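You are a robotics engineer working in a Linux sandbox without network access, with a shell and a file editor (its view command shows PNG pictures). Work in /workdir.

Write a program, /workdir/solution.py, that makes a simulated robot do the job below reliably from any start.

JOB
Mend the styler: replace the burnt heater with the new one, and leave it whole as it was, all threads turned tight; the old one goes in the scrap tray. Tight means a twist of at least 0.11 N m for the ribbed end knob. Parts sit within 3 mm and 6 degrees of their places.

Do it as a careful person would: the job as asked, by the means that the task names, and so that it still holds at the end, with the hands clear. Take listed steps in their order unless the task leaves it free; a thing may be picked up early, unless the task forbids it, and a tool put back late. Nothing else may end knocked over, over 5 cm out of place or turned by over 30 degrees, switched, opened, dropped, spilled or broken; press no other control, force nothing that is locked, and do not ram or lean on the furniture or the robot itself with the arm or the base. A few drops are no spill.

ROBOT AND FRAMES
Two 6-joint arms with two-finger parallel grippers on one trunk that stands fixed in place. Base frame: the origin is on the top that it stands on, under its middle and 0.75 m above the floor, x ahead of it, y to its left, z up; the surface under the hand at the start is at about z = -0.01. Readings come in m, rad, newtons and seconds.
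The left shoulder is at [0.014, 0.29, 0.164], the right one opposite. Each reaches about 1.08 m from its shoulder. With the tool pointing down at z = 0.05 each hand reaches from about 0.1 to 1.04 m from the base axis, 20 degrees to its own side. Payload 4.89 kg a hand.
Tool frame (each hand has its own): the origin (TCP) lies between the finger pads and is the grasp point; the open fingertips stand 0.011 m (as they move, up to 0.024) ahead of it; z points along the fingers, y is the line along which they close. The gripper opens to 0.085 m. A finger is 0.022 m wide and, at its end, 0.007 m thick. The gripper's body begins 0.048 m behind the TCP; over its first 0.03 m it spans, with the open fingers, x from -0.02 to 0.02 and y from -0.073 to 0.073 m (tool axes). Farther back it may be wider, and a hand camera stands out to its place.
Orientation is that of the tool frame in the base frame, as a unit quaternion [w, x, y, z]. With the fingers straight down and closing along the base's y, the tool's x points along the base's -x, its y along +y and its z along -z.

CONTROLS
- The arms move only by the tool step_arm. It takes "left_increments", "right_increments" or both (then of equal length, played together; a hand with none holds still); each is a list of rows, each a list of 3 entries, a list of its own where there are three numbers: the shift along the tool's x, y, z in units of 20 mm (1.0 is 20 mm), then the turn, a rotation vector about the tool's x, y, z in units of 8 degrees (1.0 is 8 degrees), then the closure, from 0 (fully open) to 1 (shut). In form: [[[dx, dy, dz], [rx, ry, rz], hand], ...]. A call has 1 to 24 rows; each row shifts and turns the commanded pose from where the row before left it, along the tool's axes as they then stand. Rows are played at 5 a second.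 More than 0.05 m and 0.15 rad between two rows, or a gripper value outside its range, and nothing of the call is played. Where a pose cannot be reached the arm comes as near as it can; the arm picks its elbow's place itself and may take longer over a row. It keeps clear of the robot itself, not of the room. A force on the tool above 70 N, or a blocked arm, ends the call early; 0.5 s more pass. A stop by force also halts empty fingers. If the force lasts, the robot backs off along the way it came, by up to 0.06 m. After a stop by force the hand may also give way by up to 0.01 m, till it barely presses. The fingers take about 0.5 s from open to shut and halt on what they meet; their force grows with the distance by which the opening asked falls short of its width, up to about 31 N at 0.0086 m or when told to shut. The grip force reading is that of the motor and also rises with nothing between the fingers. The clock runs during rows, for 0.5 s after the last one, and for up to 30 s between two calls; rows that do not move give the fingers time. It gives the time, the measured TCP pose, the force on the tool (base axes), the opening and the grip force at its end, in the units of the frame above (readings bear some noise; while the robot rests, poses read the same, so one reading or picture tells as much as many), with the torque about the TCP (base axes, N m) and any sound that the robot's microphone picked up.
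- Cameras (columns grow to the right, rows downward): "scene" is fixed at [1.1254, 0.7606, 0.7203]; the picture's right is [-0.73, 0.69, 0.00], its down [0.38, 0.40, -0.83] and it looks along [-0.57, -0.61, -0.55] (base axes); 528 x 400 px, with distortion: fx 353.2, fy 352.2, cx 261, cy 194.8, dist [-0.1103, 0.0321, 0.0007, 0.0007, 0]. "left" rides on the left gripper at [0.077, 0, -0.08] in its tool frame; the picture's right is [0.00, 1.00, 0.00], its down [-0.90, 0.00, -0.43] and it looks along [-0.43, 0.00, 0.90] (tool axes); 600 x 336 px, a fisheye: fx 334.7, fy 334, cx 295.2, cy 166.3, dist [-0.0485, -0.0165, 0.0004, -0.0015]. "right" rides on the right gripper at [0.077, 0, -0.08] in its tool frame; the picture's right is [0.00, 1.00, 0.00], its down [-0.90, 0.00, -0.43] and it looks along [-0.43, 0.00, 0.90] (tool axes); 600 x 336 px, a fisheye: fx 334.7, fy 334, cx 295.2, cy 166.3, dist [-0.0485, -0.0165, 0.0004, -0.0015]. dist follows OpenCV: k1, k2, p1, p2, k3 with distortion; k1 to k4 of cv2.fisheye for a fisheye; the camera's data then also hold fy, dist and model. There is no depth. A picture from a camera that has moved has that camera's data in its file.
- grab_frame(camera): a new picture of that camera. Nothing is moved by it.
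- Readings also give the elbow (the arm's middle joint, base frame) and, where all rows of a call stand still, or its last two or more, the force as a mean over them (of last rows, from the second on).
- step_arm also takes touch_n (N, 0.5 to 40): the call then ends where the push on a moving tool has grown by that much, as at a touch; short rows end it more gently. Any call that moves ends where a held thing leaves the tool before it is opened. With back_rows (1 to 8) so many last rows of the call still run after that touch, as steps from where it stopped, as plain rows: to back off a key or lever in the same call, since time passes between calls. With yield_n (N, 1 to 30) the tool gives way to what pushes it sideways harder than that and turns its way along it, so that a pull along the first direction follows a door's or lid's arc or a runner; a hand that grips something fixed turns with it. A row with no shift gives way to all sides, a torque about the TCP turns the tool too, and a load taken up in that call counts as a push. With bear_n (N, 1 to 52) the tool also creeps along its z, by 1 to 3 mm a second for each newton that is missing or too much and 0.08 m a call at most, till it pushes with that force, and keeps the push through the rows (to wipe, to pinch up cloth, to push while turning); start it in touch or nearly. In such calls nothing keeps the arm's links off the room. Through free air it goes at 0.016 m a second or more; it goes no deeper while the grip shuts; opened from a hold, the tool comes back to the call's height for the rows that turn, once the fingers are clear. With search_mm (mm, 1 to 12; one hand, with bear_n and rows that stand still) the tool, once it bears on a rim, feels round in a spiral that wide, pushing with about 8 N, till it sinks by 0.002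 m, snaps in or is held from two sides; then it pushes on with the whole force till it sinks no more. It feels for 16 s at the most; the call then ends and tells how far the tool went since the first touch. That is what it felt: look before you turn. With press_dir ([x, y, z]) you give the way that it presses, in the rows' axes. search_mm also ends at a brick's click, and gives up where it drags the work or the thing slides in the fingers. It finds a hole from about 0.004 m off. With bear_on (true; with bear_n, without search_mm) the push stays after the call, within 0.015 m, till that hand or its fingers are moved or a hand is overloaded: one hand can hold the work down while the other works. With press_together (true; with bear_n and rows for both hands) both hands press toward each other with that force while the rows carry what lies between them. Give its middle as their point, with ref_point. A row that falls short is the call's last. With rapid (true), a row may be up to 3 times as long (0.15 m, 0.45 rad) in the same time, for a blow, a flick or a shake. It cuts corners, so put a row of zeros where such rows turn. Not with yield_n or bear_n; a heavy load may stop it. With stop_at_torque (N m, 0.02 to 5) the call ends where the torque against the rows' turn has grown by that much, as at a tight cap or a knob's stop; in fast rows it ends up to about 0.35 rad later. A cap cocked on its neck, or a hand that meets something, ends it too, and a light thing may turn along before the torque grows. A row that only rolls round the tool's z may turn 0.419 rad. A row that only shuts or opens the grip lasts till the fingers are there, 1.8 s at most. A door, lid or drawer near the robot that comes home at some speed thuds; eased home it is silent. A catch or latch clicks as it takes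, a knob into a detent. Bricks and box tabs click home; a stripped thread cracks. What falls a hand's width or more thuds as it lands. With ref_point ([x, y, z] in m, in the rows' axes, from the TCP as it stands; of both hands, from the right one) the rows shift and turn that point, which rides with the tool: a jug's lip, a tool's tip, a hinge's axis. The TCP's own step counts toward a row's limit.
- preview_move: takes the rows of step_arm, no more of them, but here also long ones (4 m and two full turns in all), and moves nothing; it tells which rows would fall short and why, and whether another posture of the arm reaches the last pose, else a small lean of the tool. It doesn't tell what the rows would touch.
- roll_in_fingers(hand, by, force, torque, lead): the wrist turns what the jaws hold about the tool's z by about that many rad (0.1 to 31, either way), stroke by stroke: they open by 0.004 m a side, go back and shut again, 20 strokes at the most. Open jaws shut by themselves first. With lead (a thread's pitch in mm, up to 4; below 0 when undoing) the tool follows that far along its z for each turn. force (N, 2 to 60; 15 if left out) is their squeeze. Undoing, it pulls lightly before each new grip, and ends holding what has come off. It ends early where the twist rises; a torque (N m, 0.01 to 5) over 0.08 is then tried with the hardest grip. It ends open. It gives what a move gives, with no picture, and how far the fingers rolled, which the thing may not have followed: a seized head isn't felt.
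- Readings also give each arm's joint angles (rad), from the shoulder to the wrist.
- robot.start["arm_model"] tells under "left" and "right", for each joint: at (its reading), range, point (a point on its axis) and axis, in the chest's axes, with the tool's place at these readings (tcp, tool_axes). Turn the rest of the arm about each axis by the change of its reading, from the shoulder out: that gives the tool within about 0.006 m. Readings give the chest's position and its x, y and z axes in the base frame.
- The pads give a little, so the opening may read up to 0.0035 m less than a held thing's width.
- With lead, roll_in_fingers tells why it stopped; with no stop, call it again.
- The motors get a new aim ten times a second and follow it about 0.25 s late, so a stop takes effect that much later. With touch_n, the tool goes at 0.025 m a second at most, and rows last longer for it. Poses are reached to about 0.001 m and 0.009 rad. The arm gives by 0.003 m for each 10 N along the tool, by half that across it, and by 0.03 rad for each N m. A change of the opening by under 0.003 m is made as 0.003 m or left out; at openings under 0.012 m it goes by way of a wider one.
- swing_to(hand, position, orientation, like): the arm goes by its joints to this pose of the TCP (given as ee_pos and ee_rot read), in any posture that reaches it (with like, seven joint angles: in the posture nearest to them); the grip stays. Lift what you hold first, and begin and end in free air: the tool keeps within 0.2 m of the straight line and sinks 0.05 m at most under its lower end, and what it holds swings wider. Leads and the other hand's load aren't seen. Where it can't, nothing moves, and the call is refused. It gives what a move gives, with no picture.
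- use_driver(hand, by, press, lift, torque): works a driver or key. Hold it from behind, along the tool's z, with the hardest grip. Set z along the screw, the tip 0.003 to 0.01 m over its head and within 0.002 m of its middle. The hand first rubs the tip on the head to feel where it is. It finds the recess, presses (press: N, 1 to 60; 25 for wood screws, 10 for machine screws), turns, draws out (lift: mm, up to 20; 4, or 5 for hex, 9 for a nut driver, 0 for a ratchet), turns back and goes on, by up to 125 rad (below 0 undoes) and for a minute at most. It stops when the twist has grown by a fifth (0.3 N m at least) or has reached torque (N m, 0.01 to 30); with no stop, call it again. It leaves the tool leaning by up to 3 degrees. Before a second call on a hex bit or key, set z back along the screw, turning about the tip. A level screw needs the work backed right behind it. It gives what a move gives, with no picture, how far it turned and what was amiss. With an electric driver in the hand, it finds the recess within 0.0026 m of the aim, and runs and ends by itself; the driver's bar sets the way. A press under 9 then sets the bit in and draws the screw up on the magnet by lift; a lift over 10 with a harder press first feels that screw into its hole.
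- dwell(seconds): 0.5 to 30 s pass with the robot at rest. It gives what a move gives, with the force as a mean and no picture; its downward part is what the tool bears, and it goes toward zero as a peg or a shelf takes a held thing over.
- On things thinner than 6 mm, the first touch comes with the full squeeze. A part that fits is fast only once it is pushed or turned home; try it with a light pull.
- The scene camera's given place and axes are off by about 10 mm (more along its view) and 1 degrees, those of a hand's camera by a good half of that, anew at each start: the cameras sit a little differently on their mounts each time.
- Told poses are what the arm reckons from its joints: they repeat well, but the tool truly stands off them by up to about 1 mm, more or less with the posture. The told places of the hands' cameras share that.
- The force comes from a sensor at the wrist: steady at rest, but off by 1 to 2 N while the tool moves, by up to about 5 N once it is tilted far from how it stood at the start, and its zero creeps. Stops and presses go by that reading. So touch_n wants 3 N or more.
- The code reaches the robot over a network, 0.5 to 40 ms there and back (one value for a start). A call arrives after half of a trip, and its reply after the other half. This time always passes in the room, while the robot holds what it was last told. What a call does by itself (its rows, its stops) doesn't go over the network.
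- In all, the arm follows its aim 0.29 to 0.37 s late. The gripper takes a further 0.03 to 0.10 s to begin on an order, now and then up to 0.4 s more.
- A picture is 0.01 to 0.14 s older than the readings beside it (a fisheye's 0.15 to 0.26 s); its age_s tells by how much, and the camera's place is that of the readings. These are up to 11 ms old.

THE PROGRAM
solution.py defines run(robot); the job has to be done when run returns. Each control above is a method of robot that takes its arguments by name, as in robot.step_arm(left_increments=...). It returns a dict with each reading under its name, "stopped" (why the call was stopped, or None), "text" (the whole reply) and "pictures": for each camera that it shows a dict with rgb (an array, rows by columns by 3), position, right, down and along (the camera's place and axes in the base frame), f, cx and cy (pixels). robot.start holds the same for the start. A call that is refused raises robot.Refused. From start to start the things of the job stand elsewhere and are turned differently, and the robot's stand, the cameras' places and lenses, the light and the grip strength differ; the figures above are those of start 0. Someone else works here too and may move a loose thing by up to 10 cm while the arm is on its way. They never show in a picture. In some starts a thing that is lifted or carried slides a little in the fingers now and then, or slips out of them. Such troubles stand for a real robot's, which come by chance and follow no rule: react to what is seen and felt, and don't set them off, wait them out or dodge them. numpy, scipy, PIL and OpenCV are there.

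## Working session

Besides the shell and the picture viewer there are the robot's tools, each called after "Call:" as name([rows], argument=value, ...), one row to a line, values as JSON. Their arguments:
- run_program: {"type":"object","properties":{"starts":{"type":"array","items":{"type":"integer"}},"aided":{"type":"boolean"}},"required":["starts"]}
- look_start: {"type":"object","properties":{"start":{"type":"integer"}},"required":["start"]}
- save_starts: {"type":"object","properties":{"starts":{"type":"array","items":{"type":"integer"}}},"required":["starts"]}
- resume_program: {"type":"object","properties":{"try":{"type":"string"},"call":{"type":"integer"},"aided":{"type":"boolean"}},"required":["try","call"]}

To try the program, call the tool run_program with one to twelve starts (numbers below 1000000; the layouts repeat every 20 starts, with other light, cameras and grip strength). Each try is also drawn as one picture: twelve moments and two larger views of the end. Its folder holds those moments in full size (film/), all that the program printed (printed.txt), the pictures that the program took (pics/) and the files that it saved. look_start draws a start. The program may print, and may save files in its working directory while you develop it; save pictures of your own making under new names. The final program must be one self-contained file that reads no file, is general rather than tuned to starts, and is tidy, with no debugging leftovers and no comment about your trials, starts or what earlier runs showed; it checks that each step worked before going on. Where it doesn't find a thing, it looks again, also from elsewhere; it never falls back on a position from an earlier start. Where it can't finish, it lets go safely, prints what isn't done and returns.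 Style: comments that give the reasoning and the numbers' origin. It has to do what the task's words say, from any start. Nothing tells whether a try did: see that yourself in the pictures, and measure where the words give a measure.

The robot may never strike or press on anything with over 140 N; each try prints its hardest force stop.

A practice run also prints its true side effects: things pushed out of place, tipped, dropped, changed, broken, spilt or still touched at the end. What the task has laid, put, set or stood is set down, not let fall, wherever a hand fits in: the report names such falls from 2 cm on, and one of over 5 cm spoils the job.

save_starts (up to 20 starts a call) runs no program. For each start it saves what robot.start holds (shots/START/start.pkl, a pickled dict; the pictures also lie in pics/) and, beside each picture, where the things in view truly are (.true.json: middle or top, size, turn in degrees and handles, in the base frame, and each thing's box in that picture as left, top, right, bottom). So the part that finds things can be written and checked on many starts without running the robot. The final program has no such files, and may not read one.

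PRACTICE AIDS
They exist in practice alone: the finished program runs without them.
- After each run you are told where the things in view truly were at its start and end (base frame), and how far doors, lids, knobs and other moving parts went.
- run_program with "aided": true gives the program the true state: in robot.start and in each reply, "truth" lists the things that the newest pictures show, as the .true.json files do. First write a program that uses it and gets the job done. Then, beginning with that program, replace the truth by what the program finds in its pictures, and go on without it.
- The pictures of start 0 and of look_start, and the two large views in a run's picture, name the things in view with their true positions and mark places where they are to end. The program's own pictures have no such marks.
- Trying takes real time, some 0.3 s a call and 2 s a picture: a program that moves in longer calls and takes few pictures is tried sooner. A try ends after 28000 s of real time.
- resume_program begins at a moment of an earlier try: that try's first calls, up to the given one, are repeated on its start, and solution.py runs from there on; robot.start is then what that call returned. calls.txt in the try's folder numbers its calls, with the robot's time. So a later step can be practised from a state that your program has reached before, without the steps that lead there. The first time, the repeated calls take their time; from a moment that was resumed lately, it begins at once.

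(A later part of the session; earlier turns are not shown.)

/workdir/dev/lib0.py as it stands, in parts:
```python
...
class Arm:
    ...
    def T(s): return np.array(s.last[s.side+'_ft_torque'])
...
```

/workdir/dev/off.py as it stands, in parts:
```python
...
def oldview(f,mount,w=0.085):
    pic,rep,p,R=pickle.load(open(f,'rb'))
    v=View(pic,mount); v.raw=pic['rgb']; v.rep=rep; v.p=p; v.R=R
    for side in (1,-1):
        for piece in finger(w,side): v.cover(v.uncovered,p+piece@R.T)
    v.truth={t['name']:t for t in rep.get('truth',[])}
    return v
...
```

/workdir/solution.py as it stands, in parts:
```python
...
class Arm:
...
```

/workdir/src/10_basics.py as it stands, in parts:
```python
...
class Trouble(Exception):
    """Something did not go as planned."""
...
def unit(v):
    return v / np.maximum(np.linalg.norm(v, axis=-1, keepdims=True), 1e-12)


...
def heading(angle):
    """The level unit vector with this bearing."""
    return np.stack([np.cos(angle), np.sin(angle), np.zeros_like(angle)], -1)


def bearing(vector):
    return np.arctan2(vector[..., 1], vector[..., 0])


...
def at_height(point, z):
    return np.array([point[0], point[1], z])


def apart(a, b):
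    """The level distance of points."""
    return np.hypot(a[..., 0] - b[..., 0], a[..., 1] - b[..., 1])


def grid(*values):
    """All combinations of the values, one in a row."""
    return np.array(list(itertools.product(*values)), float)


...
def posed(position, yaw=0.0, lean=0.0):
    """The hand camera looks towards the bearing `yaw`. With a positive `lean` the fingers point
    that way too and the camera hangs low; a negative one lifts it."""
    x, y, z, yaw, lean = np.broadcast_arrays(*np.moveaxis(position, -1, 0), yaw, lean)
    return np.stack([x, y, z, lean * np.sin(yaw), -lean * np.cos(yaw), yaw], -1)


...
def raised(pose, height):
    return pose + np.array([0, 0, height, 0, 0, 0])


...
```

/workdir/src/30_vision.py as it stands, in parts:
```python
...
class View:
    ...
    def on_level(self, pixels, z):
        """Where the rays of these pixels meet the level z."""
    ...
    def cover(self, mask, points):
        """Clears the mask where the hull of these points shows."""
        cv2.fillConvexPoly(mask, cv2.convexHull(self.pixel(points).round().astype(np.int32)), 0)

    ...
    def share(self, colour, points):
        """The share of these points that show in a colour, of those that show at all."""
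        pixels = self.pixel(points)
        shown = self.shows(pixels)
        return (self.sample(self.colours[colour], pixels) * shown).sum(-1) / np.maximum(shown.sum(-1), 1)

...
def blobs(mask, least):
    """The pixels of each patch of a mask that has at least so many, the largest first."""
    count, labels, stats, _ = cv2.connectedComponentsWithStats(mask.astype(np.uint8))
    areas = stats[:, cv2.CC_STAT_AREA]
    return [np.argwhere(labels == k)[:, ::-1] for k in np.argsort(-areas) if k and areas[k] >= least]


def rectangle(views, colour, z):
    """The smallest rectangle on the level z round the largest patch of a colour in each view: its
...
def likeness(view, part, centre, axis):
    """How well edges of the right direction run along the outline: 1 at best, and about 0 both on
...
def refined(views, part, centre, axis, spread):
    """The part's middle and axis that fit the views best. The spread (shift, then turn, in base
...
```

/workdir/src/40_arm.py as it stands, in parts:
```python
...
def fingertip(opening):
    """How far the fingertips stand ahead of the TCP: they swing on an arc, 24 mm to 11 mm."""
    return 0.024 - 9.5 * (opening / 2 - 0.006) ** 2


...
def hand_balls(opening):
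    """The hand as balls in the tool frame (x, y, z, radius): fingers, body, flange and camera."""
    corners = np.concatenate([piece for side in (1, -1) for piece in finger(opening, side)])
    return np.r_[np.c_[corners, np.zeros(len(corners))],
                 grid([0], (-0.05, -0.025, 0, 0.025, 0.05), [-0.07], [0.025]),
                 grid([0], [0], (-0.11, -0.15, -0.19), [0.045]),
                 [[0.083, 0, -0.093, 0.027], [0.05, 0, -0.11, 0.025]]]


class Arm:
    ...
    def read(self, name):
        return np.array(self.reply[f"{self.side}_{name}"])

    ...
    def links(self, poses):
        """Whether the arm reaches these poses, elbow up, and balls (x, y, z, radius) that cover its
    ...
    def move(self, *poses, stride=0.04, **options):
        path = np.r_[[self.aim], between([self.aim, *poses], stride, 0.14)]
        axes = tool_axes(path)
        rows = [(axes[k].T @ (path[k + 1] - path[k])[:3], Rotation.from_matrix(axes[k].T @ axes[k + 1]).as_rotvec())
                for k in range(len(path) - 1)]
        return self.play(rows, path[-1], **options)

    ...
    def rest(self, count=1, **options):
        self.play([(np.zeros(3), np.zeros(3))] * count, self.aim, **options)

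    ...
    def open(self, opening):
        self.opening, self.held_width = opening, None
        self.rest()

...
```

View /tmp/a.png

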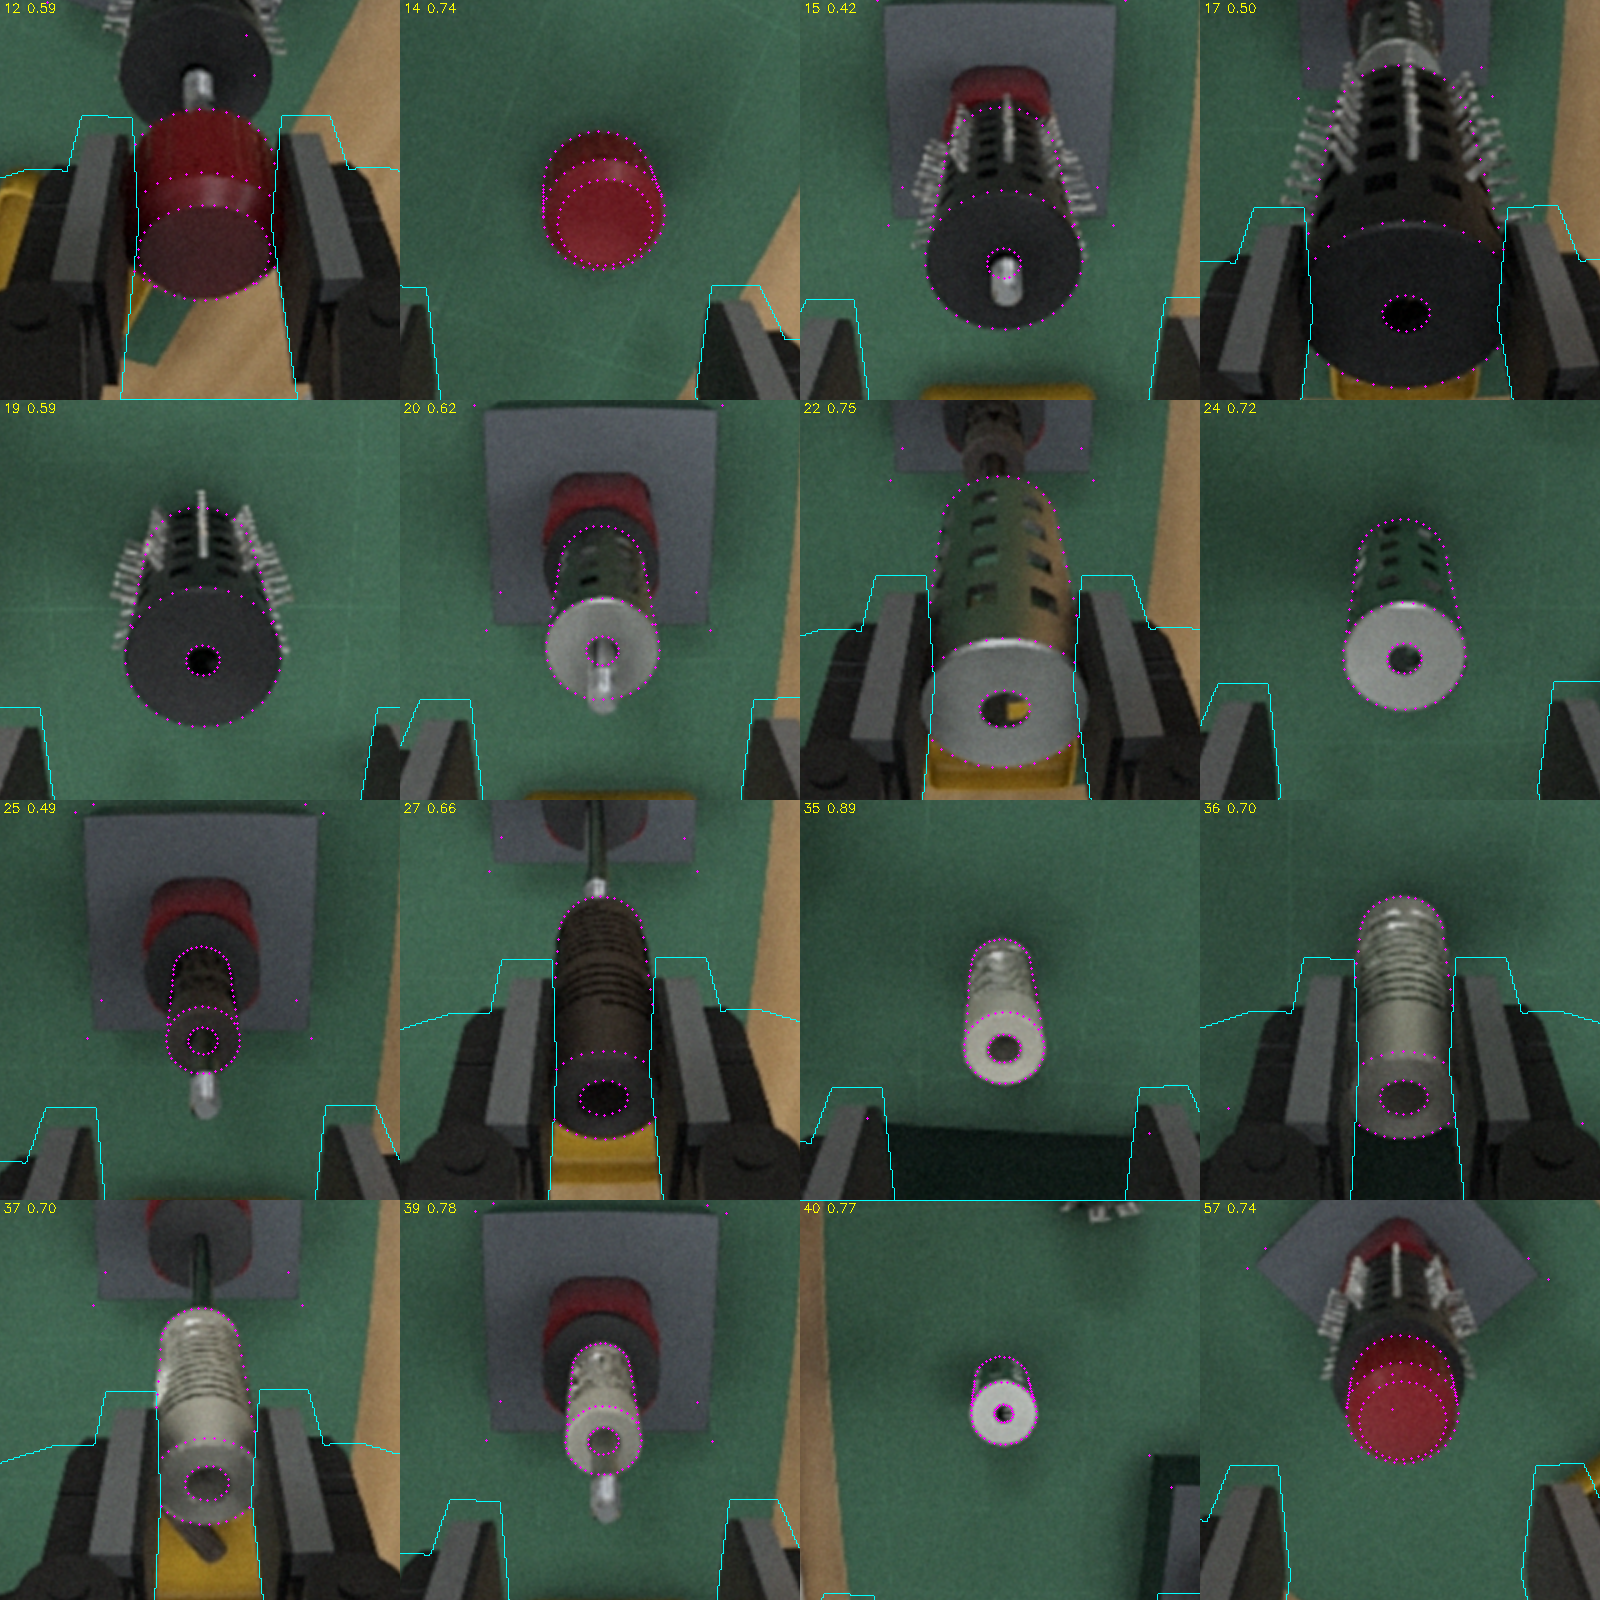

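```bash
cd /workdir; cat > /tmp/e8.py <<'E'
def run(robot):
    A=Arm(robot,'right'); L=Arm(robot,'left')
    L.move(posed(np.array([0.4,0.42,0.45])))
    P=np.array([0.52,-0.10,0.0])
    out=[]
    A.move(posed(P+0.2*UP))
    for w,yaw,lean in [(0.085,0,0),(0.05,0,0),(0.04,0,0),(0.018,0,0),(0.018,0,25),(0.04,0,25),(0.018,0,35),(0.018,0,45),(0.018,125,0),(0.018,125,-65),(0.04,125,-65),(0.018,125,-75)]:
        A.opening=w
        pose=posed(P+0.05*UP,np.radians(yaw),np.radians(lean))
        if abs(A.aim[5]-pose[5])>0.5: A.move(raised(A.aim,0.1))
        A.move(pose); A.rest(2)
        r,balls=A.links(np.array([pose]))
        A.move(raised(pose,-0.05),stride=0.002,touch_n=3)
        z=A.read('ee_pos')[2]
        A.rest(3)
        print(w,yaw,lean,'w',A.read('width'),'tcp over board',round((z-0.002)*1e3,1),'model',round(1e3*(fingertip(w)*np.cos(np.radians(lean))+0.0115*abs(np.sin(np.radians(lean)))),1),'F',A.read('mean force'),'T',A.read('ft_torque'),'q',A.read('joint angles')[[0,4,5,6]],r,balls[0,3,:3].round(3))
        if lean in(45,-75): cv2.imwrite(f's{lean}.png',robot.grab_frame(camera='scene')['pictures']['scene']['rgb'][:,:,::-1])
        A.move(pose)
E
cat > dev/build.sh <<'E'
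#!/bin/bash
# build.sh final | dev [extra files]
cd /workdir
if [ "$1" = final ]; then
  cat src/[0-8]*.py | grep -v '# DEV$' > solution.py
else
  shift; cat src/[0-8]*.py dev/devlog.py "$@" > solution.py
fi
python3 -m py_compile solution.py && wc -l solution.py
E
chmod +x dev/build.sh
cat > dev/devlog.py <<'E'


import pickle, time
_T0 = time.time()
_LOG = open('log.txt', 'w')
np.set_printoptions(suppress=True, linewidth=250, precision=4)
_N = [0]
def log(*a):
    print(*[np.round(x, 4) if isinstance(x, (float, np.ndarray)) else x for x in a], file=_LOG, flush=True)
E
cp /tmp/e8.py dev/e8.py; dev/build.sh dev dev/e8.py
```

```text
526 solution.py
```

Call:
run_program(starts=[0], aided=true)

```text
start 0: the program ran to its end; ended at 106 s after 65 calls; force stops 0; side effects: none; picture: runs/010_start0/film.png
truly, at the start (base frame, m): new heater middle [0.646, -0.012, 0.028], turned -33.0 degrees; heat shield middle [0.747, -0.005, 0.133], turned 180.0 degrees; bristle barrel middle [0.747, -0.005, 0.138], turned 180.0 degrees; ribbed end knob middle [0.747, -0.005, 0.184], turned 180.0 degrees; scrap tray top [0.972, 0.0, 0.006], turned 180.0 degrees; styler leaflet middle [0.726, -0.331, 0.123], turned 178.0 degrees; styler handle middle [0.747, -0.005, 0.096], turned 180.0 degrees
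truly, at the end (base frame, m): new heater middle [0.646, -0.012, 0.028], turned -33.0 degrees; bristle barrel middle [0.747, -0.005, 0.138], turned 180.0 degrees; ribbed end knob middle [0.747, -0.005, 0.184], turned 180.0 degrees; scrap tray top [0.972, 0.0, 0.006], turned 180.0 degrees; green work board middle [0.747, -0.06, 0.019], turned 180.0 degrees; styler handle middle [0.747, -0.005, 0.096], turned 180.0 degrees; styler leaflet middle [0.726, -0.331, 0.123], turned 178.0 degrees
0.085 0 0 w 0.0851 tcp over board 10.8 model 11.3 F [ 0.07 -0.18  0.86] T [ 0.04  0.01 -0.02] q [0.367 2.414 1.571 0.367] [ True] [ 0.472 -0.254  0.292]
0.05 0 0 w 0.05 tcp over board 20.7 model 20.6 F [ 0.26 -0.18  0.92] T [0.05 0.05 0.01] q [0.367 2.388 1.571 0.367] [ True] [ 0.472 -0.254  0.292]
0.04 0 0 w 0.0399 tcp over board 22.3 model 22.1 F [-0.01 -0.36  0.84] T [0.07 0.01 0.01] q [0.367 2.384 1.571 0.367] [ True] [ 0.472 -0.254  0.292]
0.018 0 0 w 0.0178 tcp over board 23.9 model 23.9 F [-0.18  0.11  0.83] T [ 0.02 -0.01  0.01] q [0.367 2.379 1.571 0.367] [ True] [ 0.472 -0.254  0.292]
0.018 0 25 w 0.0178 tcp over board 26.3 model 26.5 F [0.46 0.92 1.6 ] T [-0.1   0.09 -0.03] q [0.449 3.021 1.756 0.41 ] [ True] [ 0.389 -0.254  0.231]
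0.04 0 25 w 0.0403 tcp over board 24.8 model 24.9 F [0.8  0.65 1.58] T [-0.08  0.15 -0.02] q [0.445 3.04  1.751 0.408] [ True] [ 0.389 -0.254  0.231]
0.018 0 35 w 0.0185 tcp over board 26.1 model 26.2 F [0.76 0.91 1.75] T [-0.08  0.16 -0.04] q [0.485 3.311 1.845 0.414] [ True] [ 0.365 -0.252  0.196]
0.018 0 45 w 0.0185 tcp over board 24.8 model 25.0 F [1.2  1.05 1.77] T [-0.11  0.2  -0.11] q [0.518 3.611 1.927 0.382] [ True] [ 0.347 -0.248  0.156]
0.018 125 0 w 0.0185 tcp over board 24.2 model 23.9 F [-0.08  0.09  0.96] T [0.01 0.01 0.01] q [ 0.368  2.389  1.574 -1.813] [ True] [ 0.472 -0.254  0.292]
0.018 125 -65 w 0.0178 tcp over board 20.2 model 20.5 F [1.18 1.32 1.01] T [-0.04  0.07 -0.25] q [ 0.756  2.264  2.681 -1.239] [ True] [ 0.412 -0.078  0.182]
0.04 125 -65 w 0.0403 tcp over board 19.5 model 19.8 F [1.21 1.83 0.8 ] T [-0.09  0.08 -0.27] q [ 0.757  2.276  2.679 -1.239] [ True] [ 0.412 -0.078  0.182]
0.018 125 -75 w 0.0185 tcp over board 29.8 model 17.3 F [1.19 1.92 0.32] T [-0.05  0.03 -0.3 ] q [ 0.782  1.983  2.831 -0.979] [ True] [ 0.415 -0.058  0.166]
```

```bash
cd /workdir; tail -5 runs/010_start0/log.txt | cut -c1-330; python3 - <<'E'
from PIL import Image
a=[Image.open(f'/workdir/runs/010_start0/s{k}.png').crop((170,20,420,220)).resize((625,500),Image.LANCZOS) for k in (45,-75)]
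W=Image.new('RGB',(1250,500)); W.paste(a[0],(0,0)); W.paste(a[1],(625,0)); W.save('/tmp/a.png')
E
```

```text
   play r 2 {} at [ 0.5194 -0.0998  0.0502 -1.0763 -0.7492  2.1816] miss [-0.6     0.2     0.2    -4.0577  1.6439 -0.0926] F [1.6 1.8 0.2] T [-0.06  0.04 -0.37] w 0.0185 t 100.2 
   play r 2 {} at [ 0.5194 -0.0999  0.0502 -1.0763 -0.7492  2.1816] miss [-0.6     0.1     0.2    -4.0577  1.6439 -0.0926] F [1.5 1.7 0.1] T [-0.07  0.   -0.34] w 0.0185 t 101.3 
   play r 25 {'touch_n': 3} at [ 0.5197 -0.0999  0.0318 -1.0723 -0.7502  2.185 ] miss [-0.3     0.1    31.8    -0.0808  0.5949  3.3092] F [1.3 1.9 0.3] T [-0.08  0.03 -0.33] w 0.0185 t 104.2 stopped in row 12 (right hand): the force on the tool changed by as much as was asked; the commanded pose now 
   play r 3 {} at [ 0.5198 -0.1     0.0319 -1.0763 -0.7492  2.1816] miss [ 0.1    -0.1     0.1    -3.977   1.0489 -3.4017] F [1.  1.9 0.4] T [-0.05  0.03 -0.3 ] w 0.0185 t 105.5 
   play r 1 {} at [ 0.5193 -0.0999  0.0493 -1.0729 -0.7518  2.185 ] miss [-0.7     0.1    -0.7    -0.6613 -1.0279  3.3092] F [ 1.4  1.9 -0.2] T [-0.1   0.   -0.34] w 0.0185 t 106.4 
```

View /tmp/a.png

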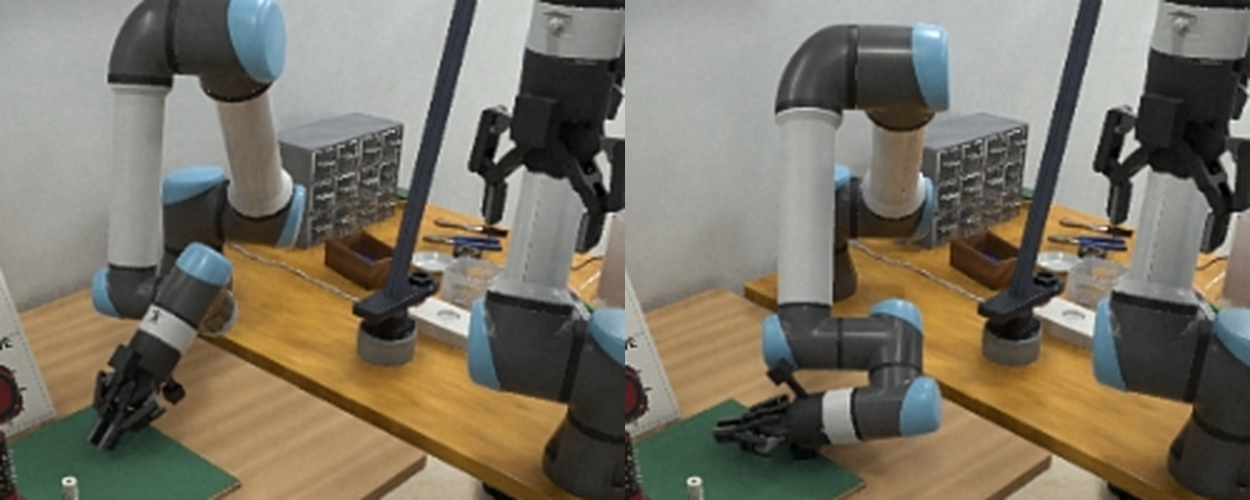

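```bash
cd /workdir; python3 - <<'E'
s=open('/workdir/src/40_arm.py').read()
s=s.replace("[[0.083, 0, -0.093, 0.027], [0.05, 0, -0.11, 0.025]]]","[[0.083, 0, -0.093, 0.027], [0.05, 0, -0.11, 0.025], [-0.04, 0, -0.13, 0.03]]]")
open('/workdir/src/40_arm.py','w').write(s)
E
cat > src/50_bench.py <<'E'
# ---------------------------------------------------------------------------------------------
# The bench, as far as the pictures have shown it
# ---------------------------------------------------------------------------------------------

def box_gap(beyond):
    """The distance to a box, from how far points lie beyond its faces; negative inside."""
    return np.linalg.norm(np.maximum(beyond, 0), axis=-1) + np.minimum(beyond.max(-1), 0)


def cylinder_gap(points, centre, axis, radius, length):
    height = dot(points - centre, axis)
    outward = np.linalg.norm(points - centre - height * axis, axis=-1, keepdims=True)
    return box_gap(np.concatenate([outward - radius, abs(height) - length / 2], -1))


def cylinder_corners(centre, axis, radius, length):
    u = unit(np.cross(axis, [0.36, 0.48, 0.8] if abs(axis[2]) < 0.5 else [1, 0, 0]))
    phi, end = grid(np.arange(8) * np.pi / 4, (-0.5, 0.5)).T[..., None]
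    return centre + end * length * axis + radius * (np.cos(phi) * u + np.sin(phi) * np.cross(axis, u))


class Bench:
    """The green mat with the styler in its stand, the tray, the leaflet and the loose parts."""

    def __init__(self, views, styler):
        self.styler = styler        # where its axis meets the mat
        self.loose = {}             # for each loose part its middle and axis, as last seen
        self.middle, self.axes, self.half = rectangle(views, "green", styler[2])
        self.find_tray(views)
        # The leaflet stands along one long edge of the mat, and there it hides the bare table.
        self.leaflet_sides = []
        for side in (1, -1):
            strip = grid(np.linspace(-0.8, 0.8, 25) * self.half[0], side * (self.half[1] + np.array([0.05, 0.08])), [0])
            if min(view.share("wood", self.middle + strip @ self.axes.T) for view in views) < 0.7:
                self.leaflet_sides.append(side)

    def find_tray(self, views):
        found = rectangle(views, "yellow", self.styler[2] + TRAY[2] / 2)
        if found is None:
            raise Trouble("the scrap tray is not to be seen")
        self.tray, self.tray_axes = at_height(found[0], self.styler[2]), found[1]

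    def beyond_mat(self, points):
        return abs((points - self.middle) @ self.axes)[..., :2] - self.half

    def beyond_stand(self, points):
        return abs((points - self.styler) @ self.axes) - STAND

    def beyond_tray(self, points):
        return abs((points - self.tray) @ self.tray_axes) - TRAY

    def ground(self, points, margin=0.0):
        """The height of the table or mat, or of the tray's floor, under these points."""
        return self.styler[2] + np.select(
            [self.beyond_tray(points)[..., :2].max(-1) < 0, self.beyond_mat(points).max(-1) < margin],
            [TRAY_FLOOR, 0.0], -MAT_THICKNESS)

    def support(self, points):
        """The height of what a part would rest on here."""
        on_stand = self.beyond_stand(points)[..., :2].max(-1) < 0
        return np.where(on_stand, self.styler[2] + STAND[2], self.ground(points))

    def leaflet_gap(self, points):
        """The leaflet is 0.26 m high, begins 15 mm off the mat and leans away by 25 degrees."""
        along, across, height = np.moveaxis((points - self.middle) @ self.axes, -1, 0)
        gaps = [box_gap(np.stack([(self.half[1] + 0.01 - side * across) * 0.91 + height * 0.41, height - 0.26,
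                                  abs(along) - self.half[0] - 0.04], -1)) for side in self.leaflet_sides]
        return np.min(gaps + [np.ones_like(along)], axis=0)

    def gap(self, points, without=None):
        """The distance of points to the nearest thing that stands on the bench."""
        tray = self.beyond_tray(points)
        rim = np.stack([abs(tray[..., :2].max(-1) + 0.002) - 0.004, tray[..., 2]], -1)
        gaps = [box_gap(self.beyond_stand(points)), box_gap(rim), self.leaflet_gap(points),
                cylinder_gap(points, self.styler, UP, 0.024, 2 * STYLER_TOP)]
        gaps += [cylinder_gap(points, *self.loose[part], part.radius + 0.005, part.length)
                 for part in self.loose if part is not without]
        return np.min(gaps, axis=0)

    def resting(self, part, points, angle=None):
        """Middles and axes of a part that stands over these points, or lies along the bearing
        `angle`. A lying part may have one end up on the mat's edge."""
        level = self.support(points)
        if angle is None:
            return points * [1, 1, 0] + (level + part.length / 2)[..., None] * UP, UP + 0 * points
        ends = [points + side * heading(angle) * part.length / 2 for side in (1, -1)]
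        ends = [end * [1, 1, 0] + (np.maximum(level, self.ground(end, -0.004)) + part.radius)[..., None] * UP
                for end in ends]
        return (ends[0] + ends[1]) / 2, unit(ends[0] - ends[1])

    def sightings(self, view, part):
        """Where a loose part may be in a view, as (likeness, middle, axis), the likeliest first.
        Each patch of its colour is tried as the part standing and as the part lying."""
        below = view.on_level(view.pixels, self.styler[2] + 0.03)
        mask = view.colours[part.colour] * view.uncovered
        mask *= (self.beyond_mat(below).max(-1) < 0.11) & (self.leaflet_gap(below) > 0)
        view.cover(mask, cylinder_corners(self.styler + 0.12 * UP, UP, 0.024, 0.15))
        found = []
        for patch in blobs(mask, 20)[:6]:
            pixel = patch.mean(0)
            level = self.support(view.on_level(pixel, self.styler[2] + 0.02))
            steps = np.linspace(-0.012, 0.012, 13)
            heights = level + part.length * np.array([0.5, 0.75, 1.0])
            standing = np.concatenate([view.on_level(pixel, z) + grid(steps, steps, [0]) for z in heights])
            lying = grid(steps[::2], steps[::2], [0], np.radians(np.arange(0, 360, 10)))
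            lying[:, :3] += view.on_level(pixel, level + part.radius)
            for centres, axes in (self.resting(part, standing), self.resting(part, lying[:, :3], lying[:, 3])):
                for best in np.argsort(-likeness(view, part, centres, axes))[:2]:
                    pose = settled([view], part, centres[best], axes[best])
                    found.append((likeness(view, part, *pose), *pose))
        return sorted(found, key=lambda sighting: -sighting[0])


def stands(axis):
    return abs(axis[2]) > 0.8


def settled(views, part, centre, axis):
    """Refines the pose of a part at rest, whose height and tilt are given by what it rests on."""
    turns = [0.001, 0.001, 0.001] if stands(axis) else [0.01, 0.01, 0.1]
    return refined(views, part, centre, axis, [0.003, 0.003, 0.0003] + turns)


E
cat > dev/t_sight.py <<'E'
exec(open('/workdir/dev/off.py').read())
import time
MM=pickle.load(open('dev/mounts009.pkl','rb'))
for i in range(12):
    M=MM[i]; d=f'runs/009_start{i}/'
    sv=oldview(d+'v01_survey.pkl',M[:6])
    B=Bench([sv],M[6:]-0.182*UP)
    print(i,'mat',B.middle,B.half,np.degrees(bearing(B.axes[:,0])).round(1),'tray',B.tray,np.degrees(bearing(B.tray_axes[:,0])).round(1),B.leaflet_sides)
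    for f in [d+'v01_survey.pkl']+sorted(glob.glob(d+'v*_find.pkl'))[:2]:
        v=oldview(f,M[:6],0.085 if 'survey' in f else 0.0425); t=time.time()
        s=B.sightings(v,NEW_HEATER); T=np.array(v.truth['new heater']['centre'])
        print('    ',f[-14:],round(time.time()-t,1),[(round(float(x[0]),2),((x[1]-T)*1e3).round(1).tolist(),'S' if stands(x[2]) else int(np.degrees(bearing(x[2])))) for x in s[:1]+[y for y in s if stands(y[2])!=stands(s[0][2])][:1]+[y for y in s if apart(y[1],T)>0.03][:1]])
E
python3 dev/t_sight.py
```

```text
0 mat [ 0.766 -0.058  0.003] [0.276 0.146] 0.1 tray [0.969 0.003 0.003] 0.1 [-1]
     v01_survey.pkl 1.0 [(0.85, [-2.4, 1.4, 0.5], 'S'), (0.45, [15.4, -11.3, -16.7], -70), (0.36, [54.7, -222.3, -28.7], -155)]
     0/v10_find.pkl 1.1 [(0.89, [-2.8, -1.1, 0.5], 'S'), (0.48, [12.4, -15.3, -16.7], -72), (0.2, [-81.7, -228.5, -28.7], -30)]
     0/v11_find.pkl 0.8 [(0.89, [-0.7, -0.8, 0.5], 'S'), (0.54, [22.2, -13.1, -16.7], 103), (0.22, [-22.0, 195.8, -11.5], 'S')]
1 mat [ 0.763 -0.058  0.001] [0.285 0.146] 0.5 tray [0.973 0.004 0.001] -0.4 [-1]
     v01_survey.pkl 0.6 [(0.61, [-2.2, 0.2, -1.6], -89), (0.3, [-10.4, 3.8, 15.6], 'S'), (0.48, [215.2, -363.3, -1.6], -134)]
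     1/v10_find.pkl 0.5 [(0.76, [-2.6, 0.5, -1.6], -90), (0.1, [89.0, -341.1, 15.6], 'S'), (0.13, [101.8, -349.0, -1.6], 146)]
     1/v11_find.pkl 0.6 [(0.81, [-0.9, -0.5, -1.8], 90), (0.27, [183.8, -348.0, 15.6], 'S'), (0.32, [215.6, -366.9, -1.6], -147)]
2 mat [ 0.765 -0.059  0.002] [0.281 0.145] 0.1 tray [0.973 0.003 0.002] -0.9 [-1]
     v01_survey.pkl 0.6 [(0.83, [-0.4, 0.7, -0.5], 'S'), (0.53, [15.4, -6.2, -17.7], 146), (0.4, [304.7, -286.4, -29.7], -140)]
     2/v10_find.pkl 0.6 [(0.88, [-2.1, -0.6, -0.5], 'S'), (0.49, [13.2, 13.5, -17.7], -103), (0.12, [144.7, -282.8, -29.6], -101)]
     2/v11_find.pkl 1.8 [(0.9, [-0.5, 0.2, -0.5], 'S'), (0.32, [128.4, 189.8, -29.6], -176), (0.32, [128.4, 189.8, -29.6], -176)]
3 mat [ 0.766 -0.058  0.004] [0.282 0.146] 1.4 tray [0.972 0.007 0.004] 1.2 [-1]
     v01_survey.pkl 0.4 [(0.81, [0.3, 1.5, 2.4], 'S'), (0.45, [26.0, 12.1, -14.8], -107)]
     3/v10_find.pkl 1.2 [(0.9, [0.1, -2.3, 2.4], 'S'), (0.57, [48.3, 298.7, -26.8], -17), (0.57, [48.3, 298.7, -26.8], -17)]
     3/v11_find.pkl 0.6 [(0.91, [-0.1, -0.5, 2.5], 'S'), (0.78, [-267.5, 312.3, -26.8], -143), (0.78, [-267.5, 312.3, -26.8], -143)]
4 mat [ 0.766 -0.16   0.002] [0.286 0.146] 0.1 tray [ 0.977 -0.098  0.002] -1.0 [-1]
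     v01_survey.pkl 0.3 [(0.88, [1.1, -0.6, 0.2], 'S'), (0.41, [7.6, -18.1, -17.0], -73)]
     4/v10_find.pkl 1.6 [(0.86, [-1.3, -2.3, 0.2], 'S'), (0.42, [15.6, -17.8, -17.0], -74), (0.21, [-78.2, 274.0, -29.1], 171)]
     4/v11_find.pkl 1.2 [(0.88, [-0.4, -0.4, 0.2], 'S'), (0.48, [54.8, 304.1, -29.0], 162), (0.48, [54.8, 304.1, -29.0], 162)]
5 mat [ 0.765 -0.058  0.002] [0.282 0.146] 0.7 tray [0.971 0.006 0.002] -0.0 [-1]
     v01_survey.pkl 1.3 [(0.72, [-2.5, 0.9, -0.1], 'S'), (0.37, [17.6, -3.1, -17.4], -93), (0.21, [372.5, 151.8, -29.3], 1)]
     5/v10_find.pkl 1.8 [(0.85, [-0.5, 2.4, -0.1], 'S'), (0.66, [-23.8, -350.5, -29.4], 174), (0.66, [-23.8, -350.5, -29.4], 174)]
     5/v11_find.pkl 1.4 [(0.92, [0.9, 1.6, -0.0], 'S'), (0.49, [2.5, -3.1, -17.3], 94), (0.23, [-135.5, 39.5, -29.3], -79)]
6 mat [ 0.764 -0.058  0.001] [0.286 0.146] 0.9 tray [0.975 0.007 0.001] 0.5 [-1]
     v01_survey.pkl 0.6 [(0.76, [0.9, 2.6, -0.6], 'S'), (0.42, [11.6, -160.3, -29.8], -146), (0.42, [11.6, -160.3, -29.8], -146)]
     6/v10_find.pkl 1.7 [(0.86, [0.3, -1.3, -0.6], 'S'), (0.73, [-150.3, 296.8, -29.7], 18), (0.73, [-150.3, 296.8, -29.7], 18)]
     6/v11_find.pkl 0.6 [(0.89, [-0.3, -1.4, -0.4], 'S'), (0.29, [8.7, 22.9, -17.8], -161), (0.14, [244.1, 217.7, -12.7], 'S')]
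7 mat [ 0.767 -0.056  0.001] [0.286 0.146] 1.1 tray [0.975 0.009 0.001] 0.7 [-1]
     v01_survey.pkl 0.3 [(0.8, [2.8, 0.2, -0.8], 'S'), (0.3, [19.8, 5.9, -18.0], 36)]
     7/v10_find.pkl 1.2 [(0.86, [-2.5, -3.4, -0.8], 'S'), (0.46, [12.7, 11.2, -18.0], 76), (0.14, [227.6, 291.6, -30.0], -176)]
     7/v11_find.pkl 1.8 [(0.86, [-0.5, -0.5, -0.9], 'S'), (0.46, [24.3, -15.9, -18.0], -84), (0.36, [47.7, 320.0, -30.0], 176)]
8 mat [ 0.77  -0.056  0.002] [0.28  0.146] 0.2 tray [0.977 0.006 0.002] -0.3 [-1]
     v01_survey.pkl 1.2 [(0.83, [1.9, 2.5, -0.4], 'S'), (0.24, [-8.8, 16.6, -17.6], 144), (0.16, [510.3, 214.2, -12.4], 'S')]
     8/v10_find.pkl 0.6 [(0.88, [-1.4, -0.7, -0.5], 'S'), (0.48, [14.1, -16.3, -17.7], -77), (0.1, [29.6, 215.4, -29.7], 0)]
     8/v11_find.pkl 1.2 [(0.86, [0.0, -0.1, -0.5], 'S'), (0.3, [140.6, 218.8, -29.6], 10), (0.3, [140.6, 218.8, -29.6], 10)]
9 mat [ 0.764 -0.057  0.003] [0.287 0.145] 1.2 tray [0.976 0.008 0.003] 1.3 [-1]
     v01_survey.pkl 0.4 [(0.84, [1.6, 1.0, 0.6], 'S'), (0.48, [21.5, 11.9, -16.6], 67)]
     9/v10_find.pkl 0.9 [(0.85, [0.0, -0.0, 0.6], 'S'), (0.47, [21.3, -6.0, -16.6], 132), (0.18, [466.5, -237.6, -11.3], 'S')]
     9/v11_find.pkl 1.2 [(0.9, [-1.2, 0.1, 0.6], 'S'), (0.56, [-3.0, 17.3, -16.6], 112), (0.5, [296.5, -173.0, -28.6], 63)]
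10 mat [ 0.766 -0.058  0.005] [0.29  0.147] 0.5 tray [0.978 0.006 0.005] -0.2 [-1]
     v01_survey.pkl 0.9 [(0.82, [1.0, 0.4, 2.5], 'S'), (0.48, [17.3, 13.8, -14.7], 71), (0.33, [352.1, -177.7, -26.7], 80)]
     0/v10_find.pkl 0.9 [(0.88, [0.2, -0.8, 2.5], 'S'), (0.45, [20.4, -10.9, -14.7], -61), (0.3, [104.7, -181.7, -26.7], 77)]
     0/v11_find.pkl 1.3 [(0.87, [-0.0, -0.4, 2.5], 'S'), (0.66, [37.1, 298.7, -26.7], 165), (0.66, [37.1, 298.7, -26.7], 165)]
11 mat [ 0.774 -0.056  0.004] [0.28  0.146] 0.6 tray [0.977 0.007 0.004] 0.3 [-1]
     v01_survey.pkl 0.3 [(0.83, [1.2, 2.1, 1.9], 'S'), (0.44, [23.1, -4.7, -15.2], 126)]
     1/v10_find.pkl 1.6 [(0.9, [-1.7, 0.8, 2.0], 'S'), (0.54, [-44.3, -283.4, -27.3], 177), (0.54, [-44.3, -283.4, -27.3], 177)]
     1/v11_find.pkl 1.2 [(0.89, [-0.7, 0.2, 1.9], 'S'), (0.54, [24.4, 10.1, -15.2], -107), (0.26, [129.7, 204.3, -27.2], -178)]
```

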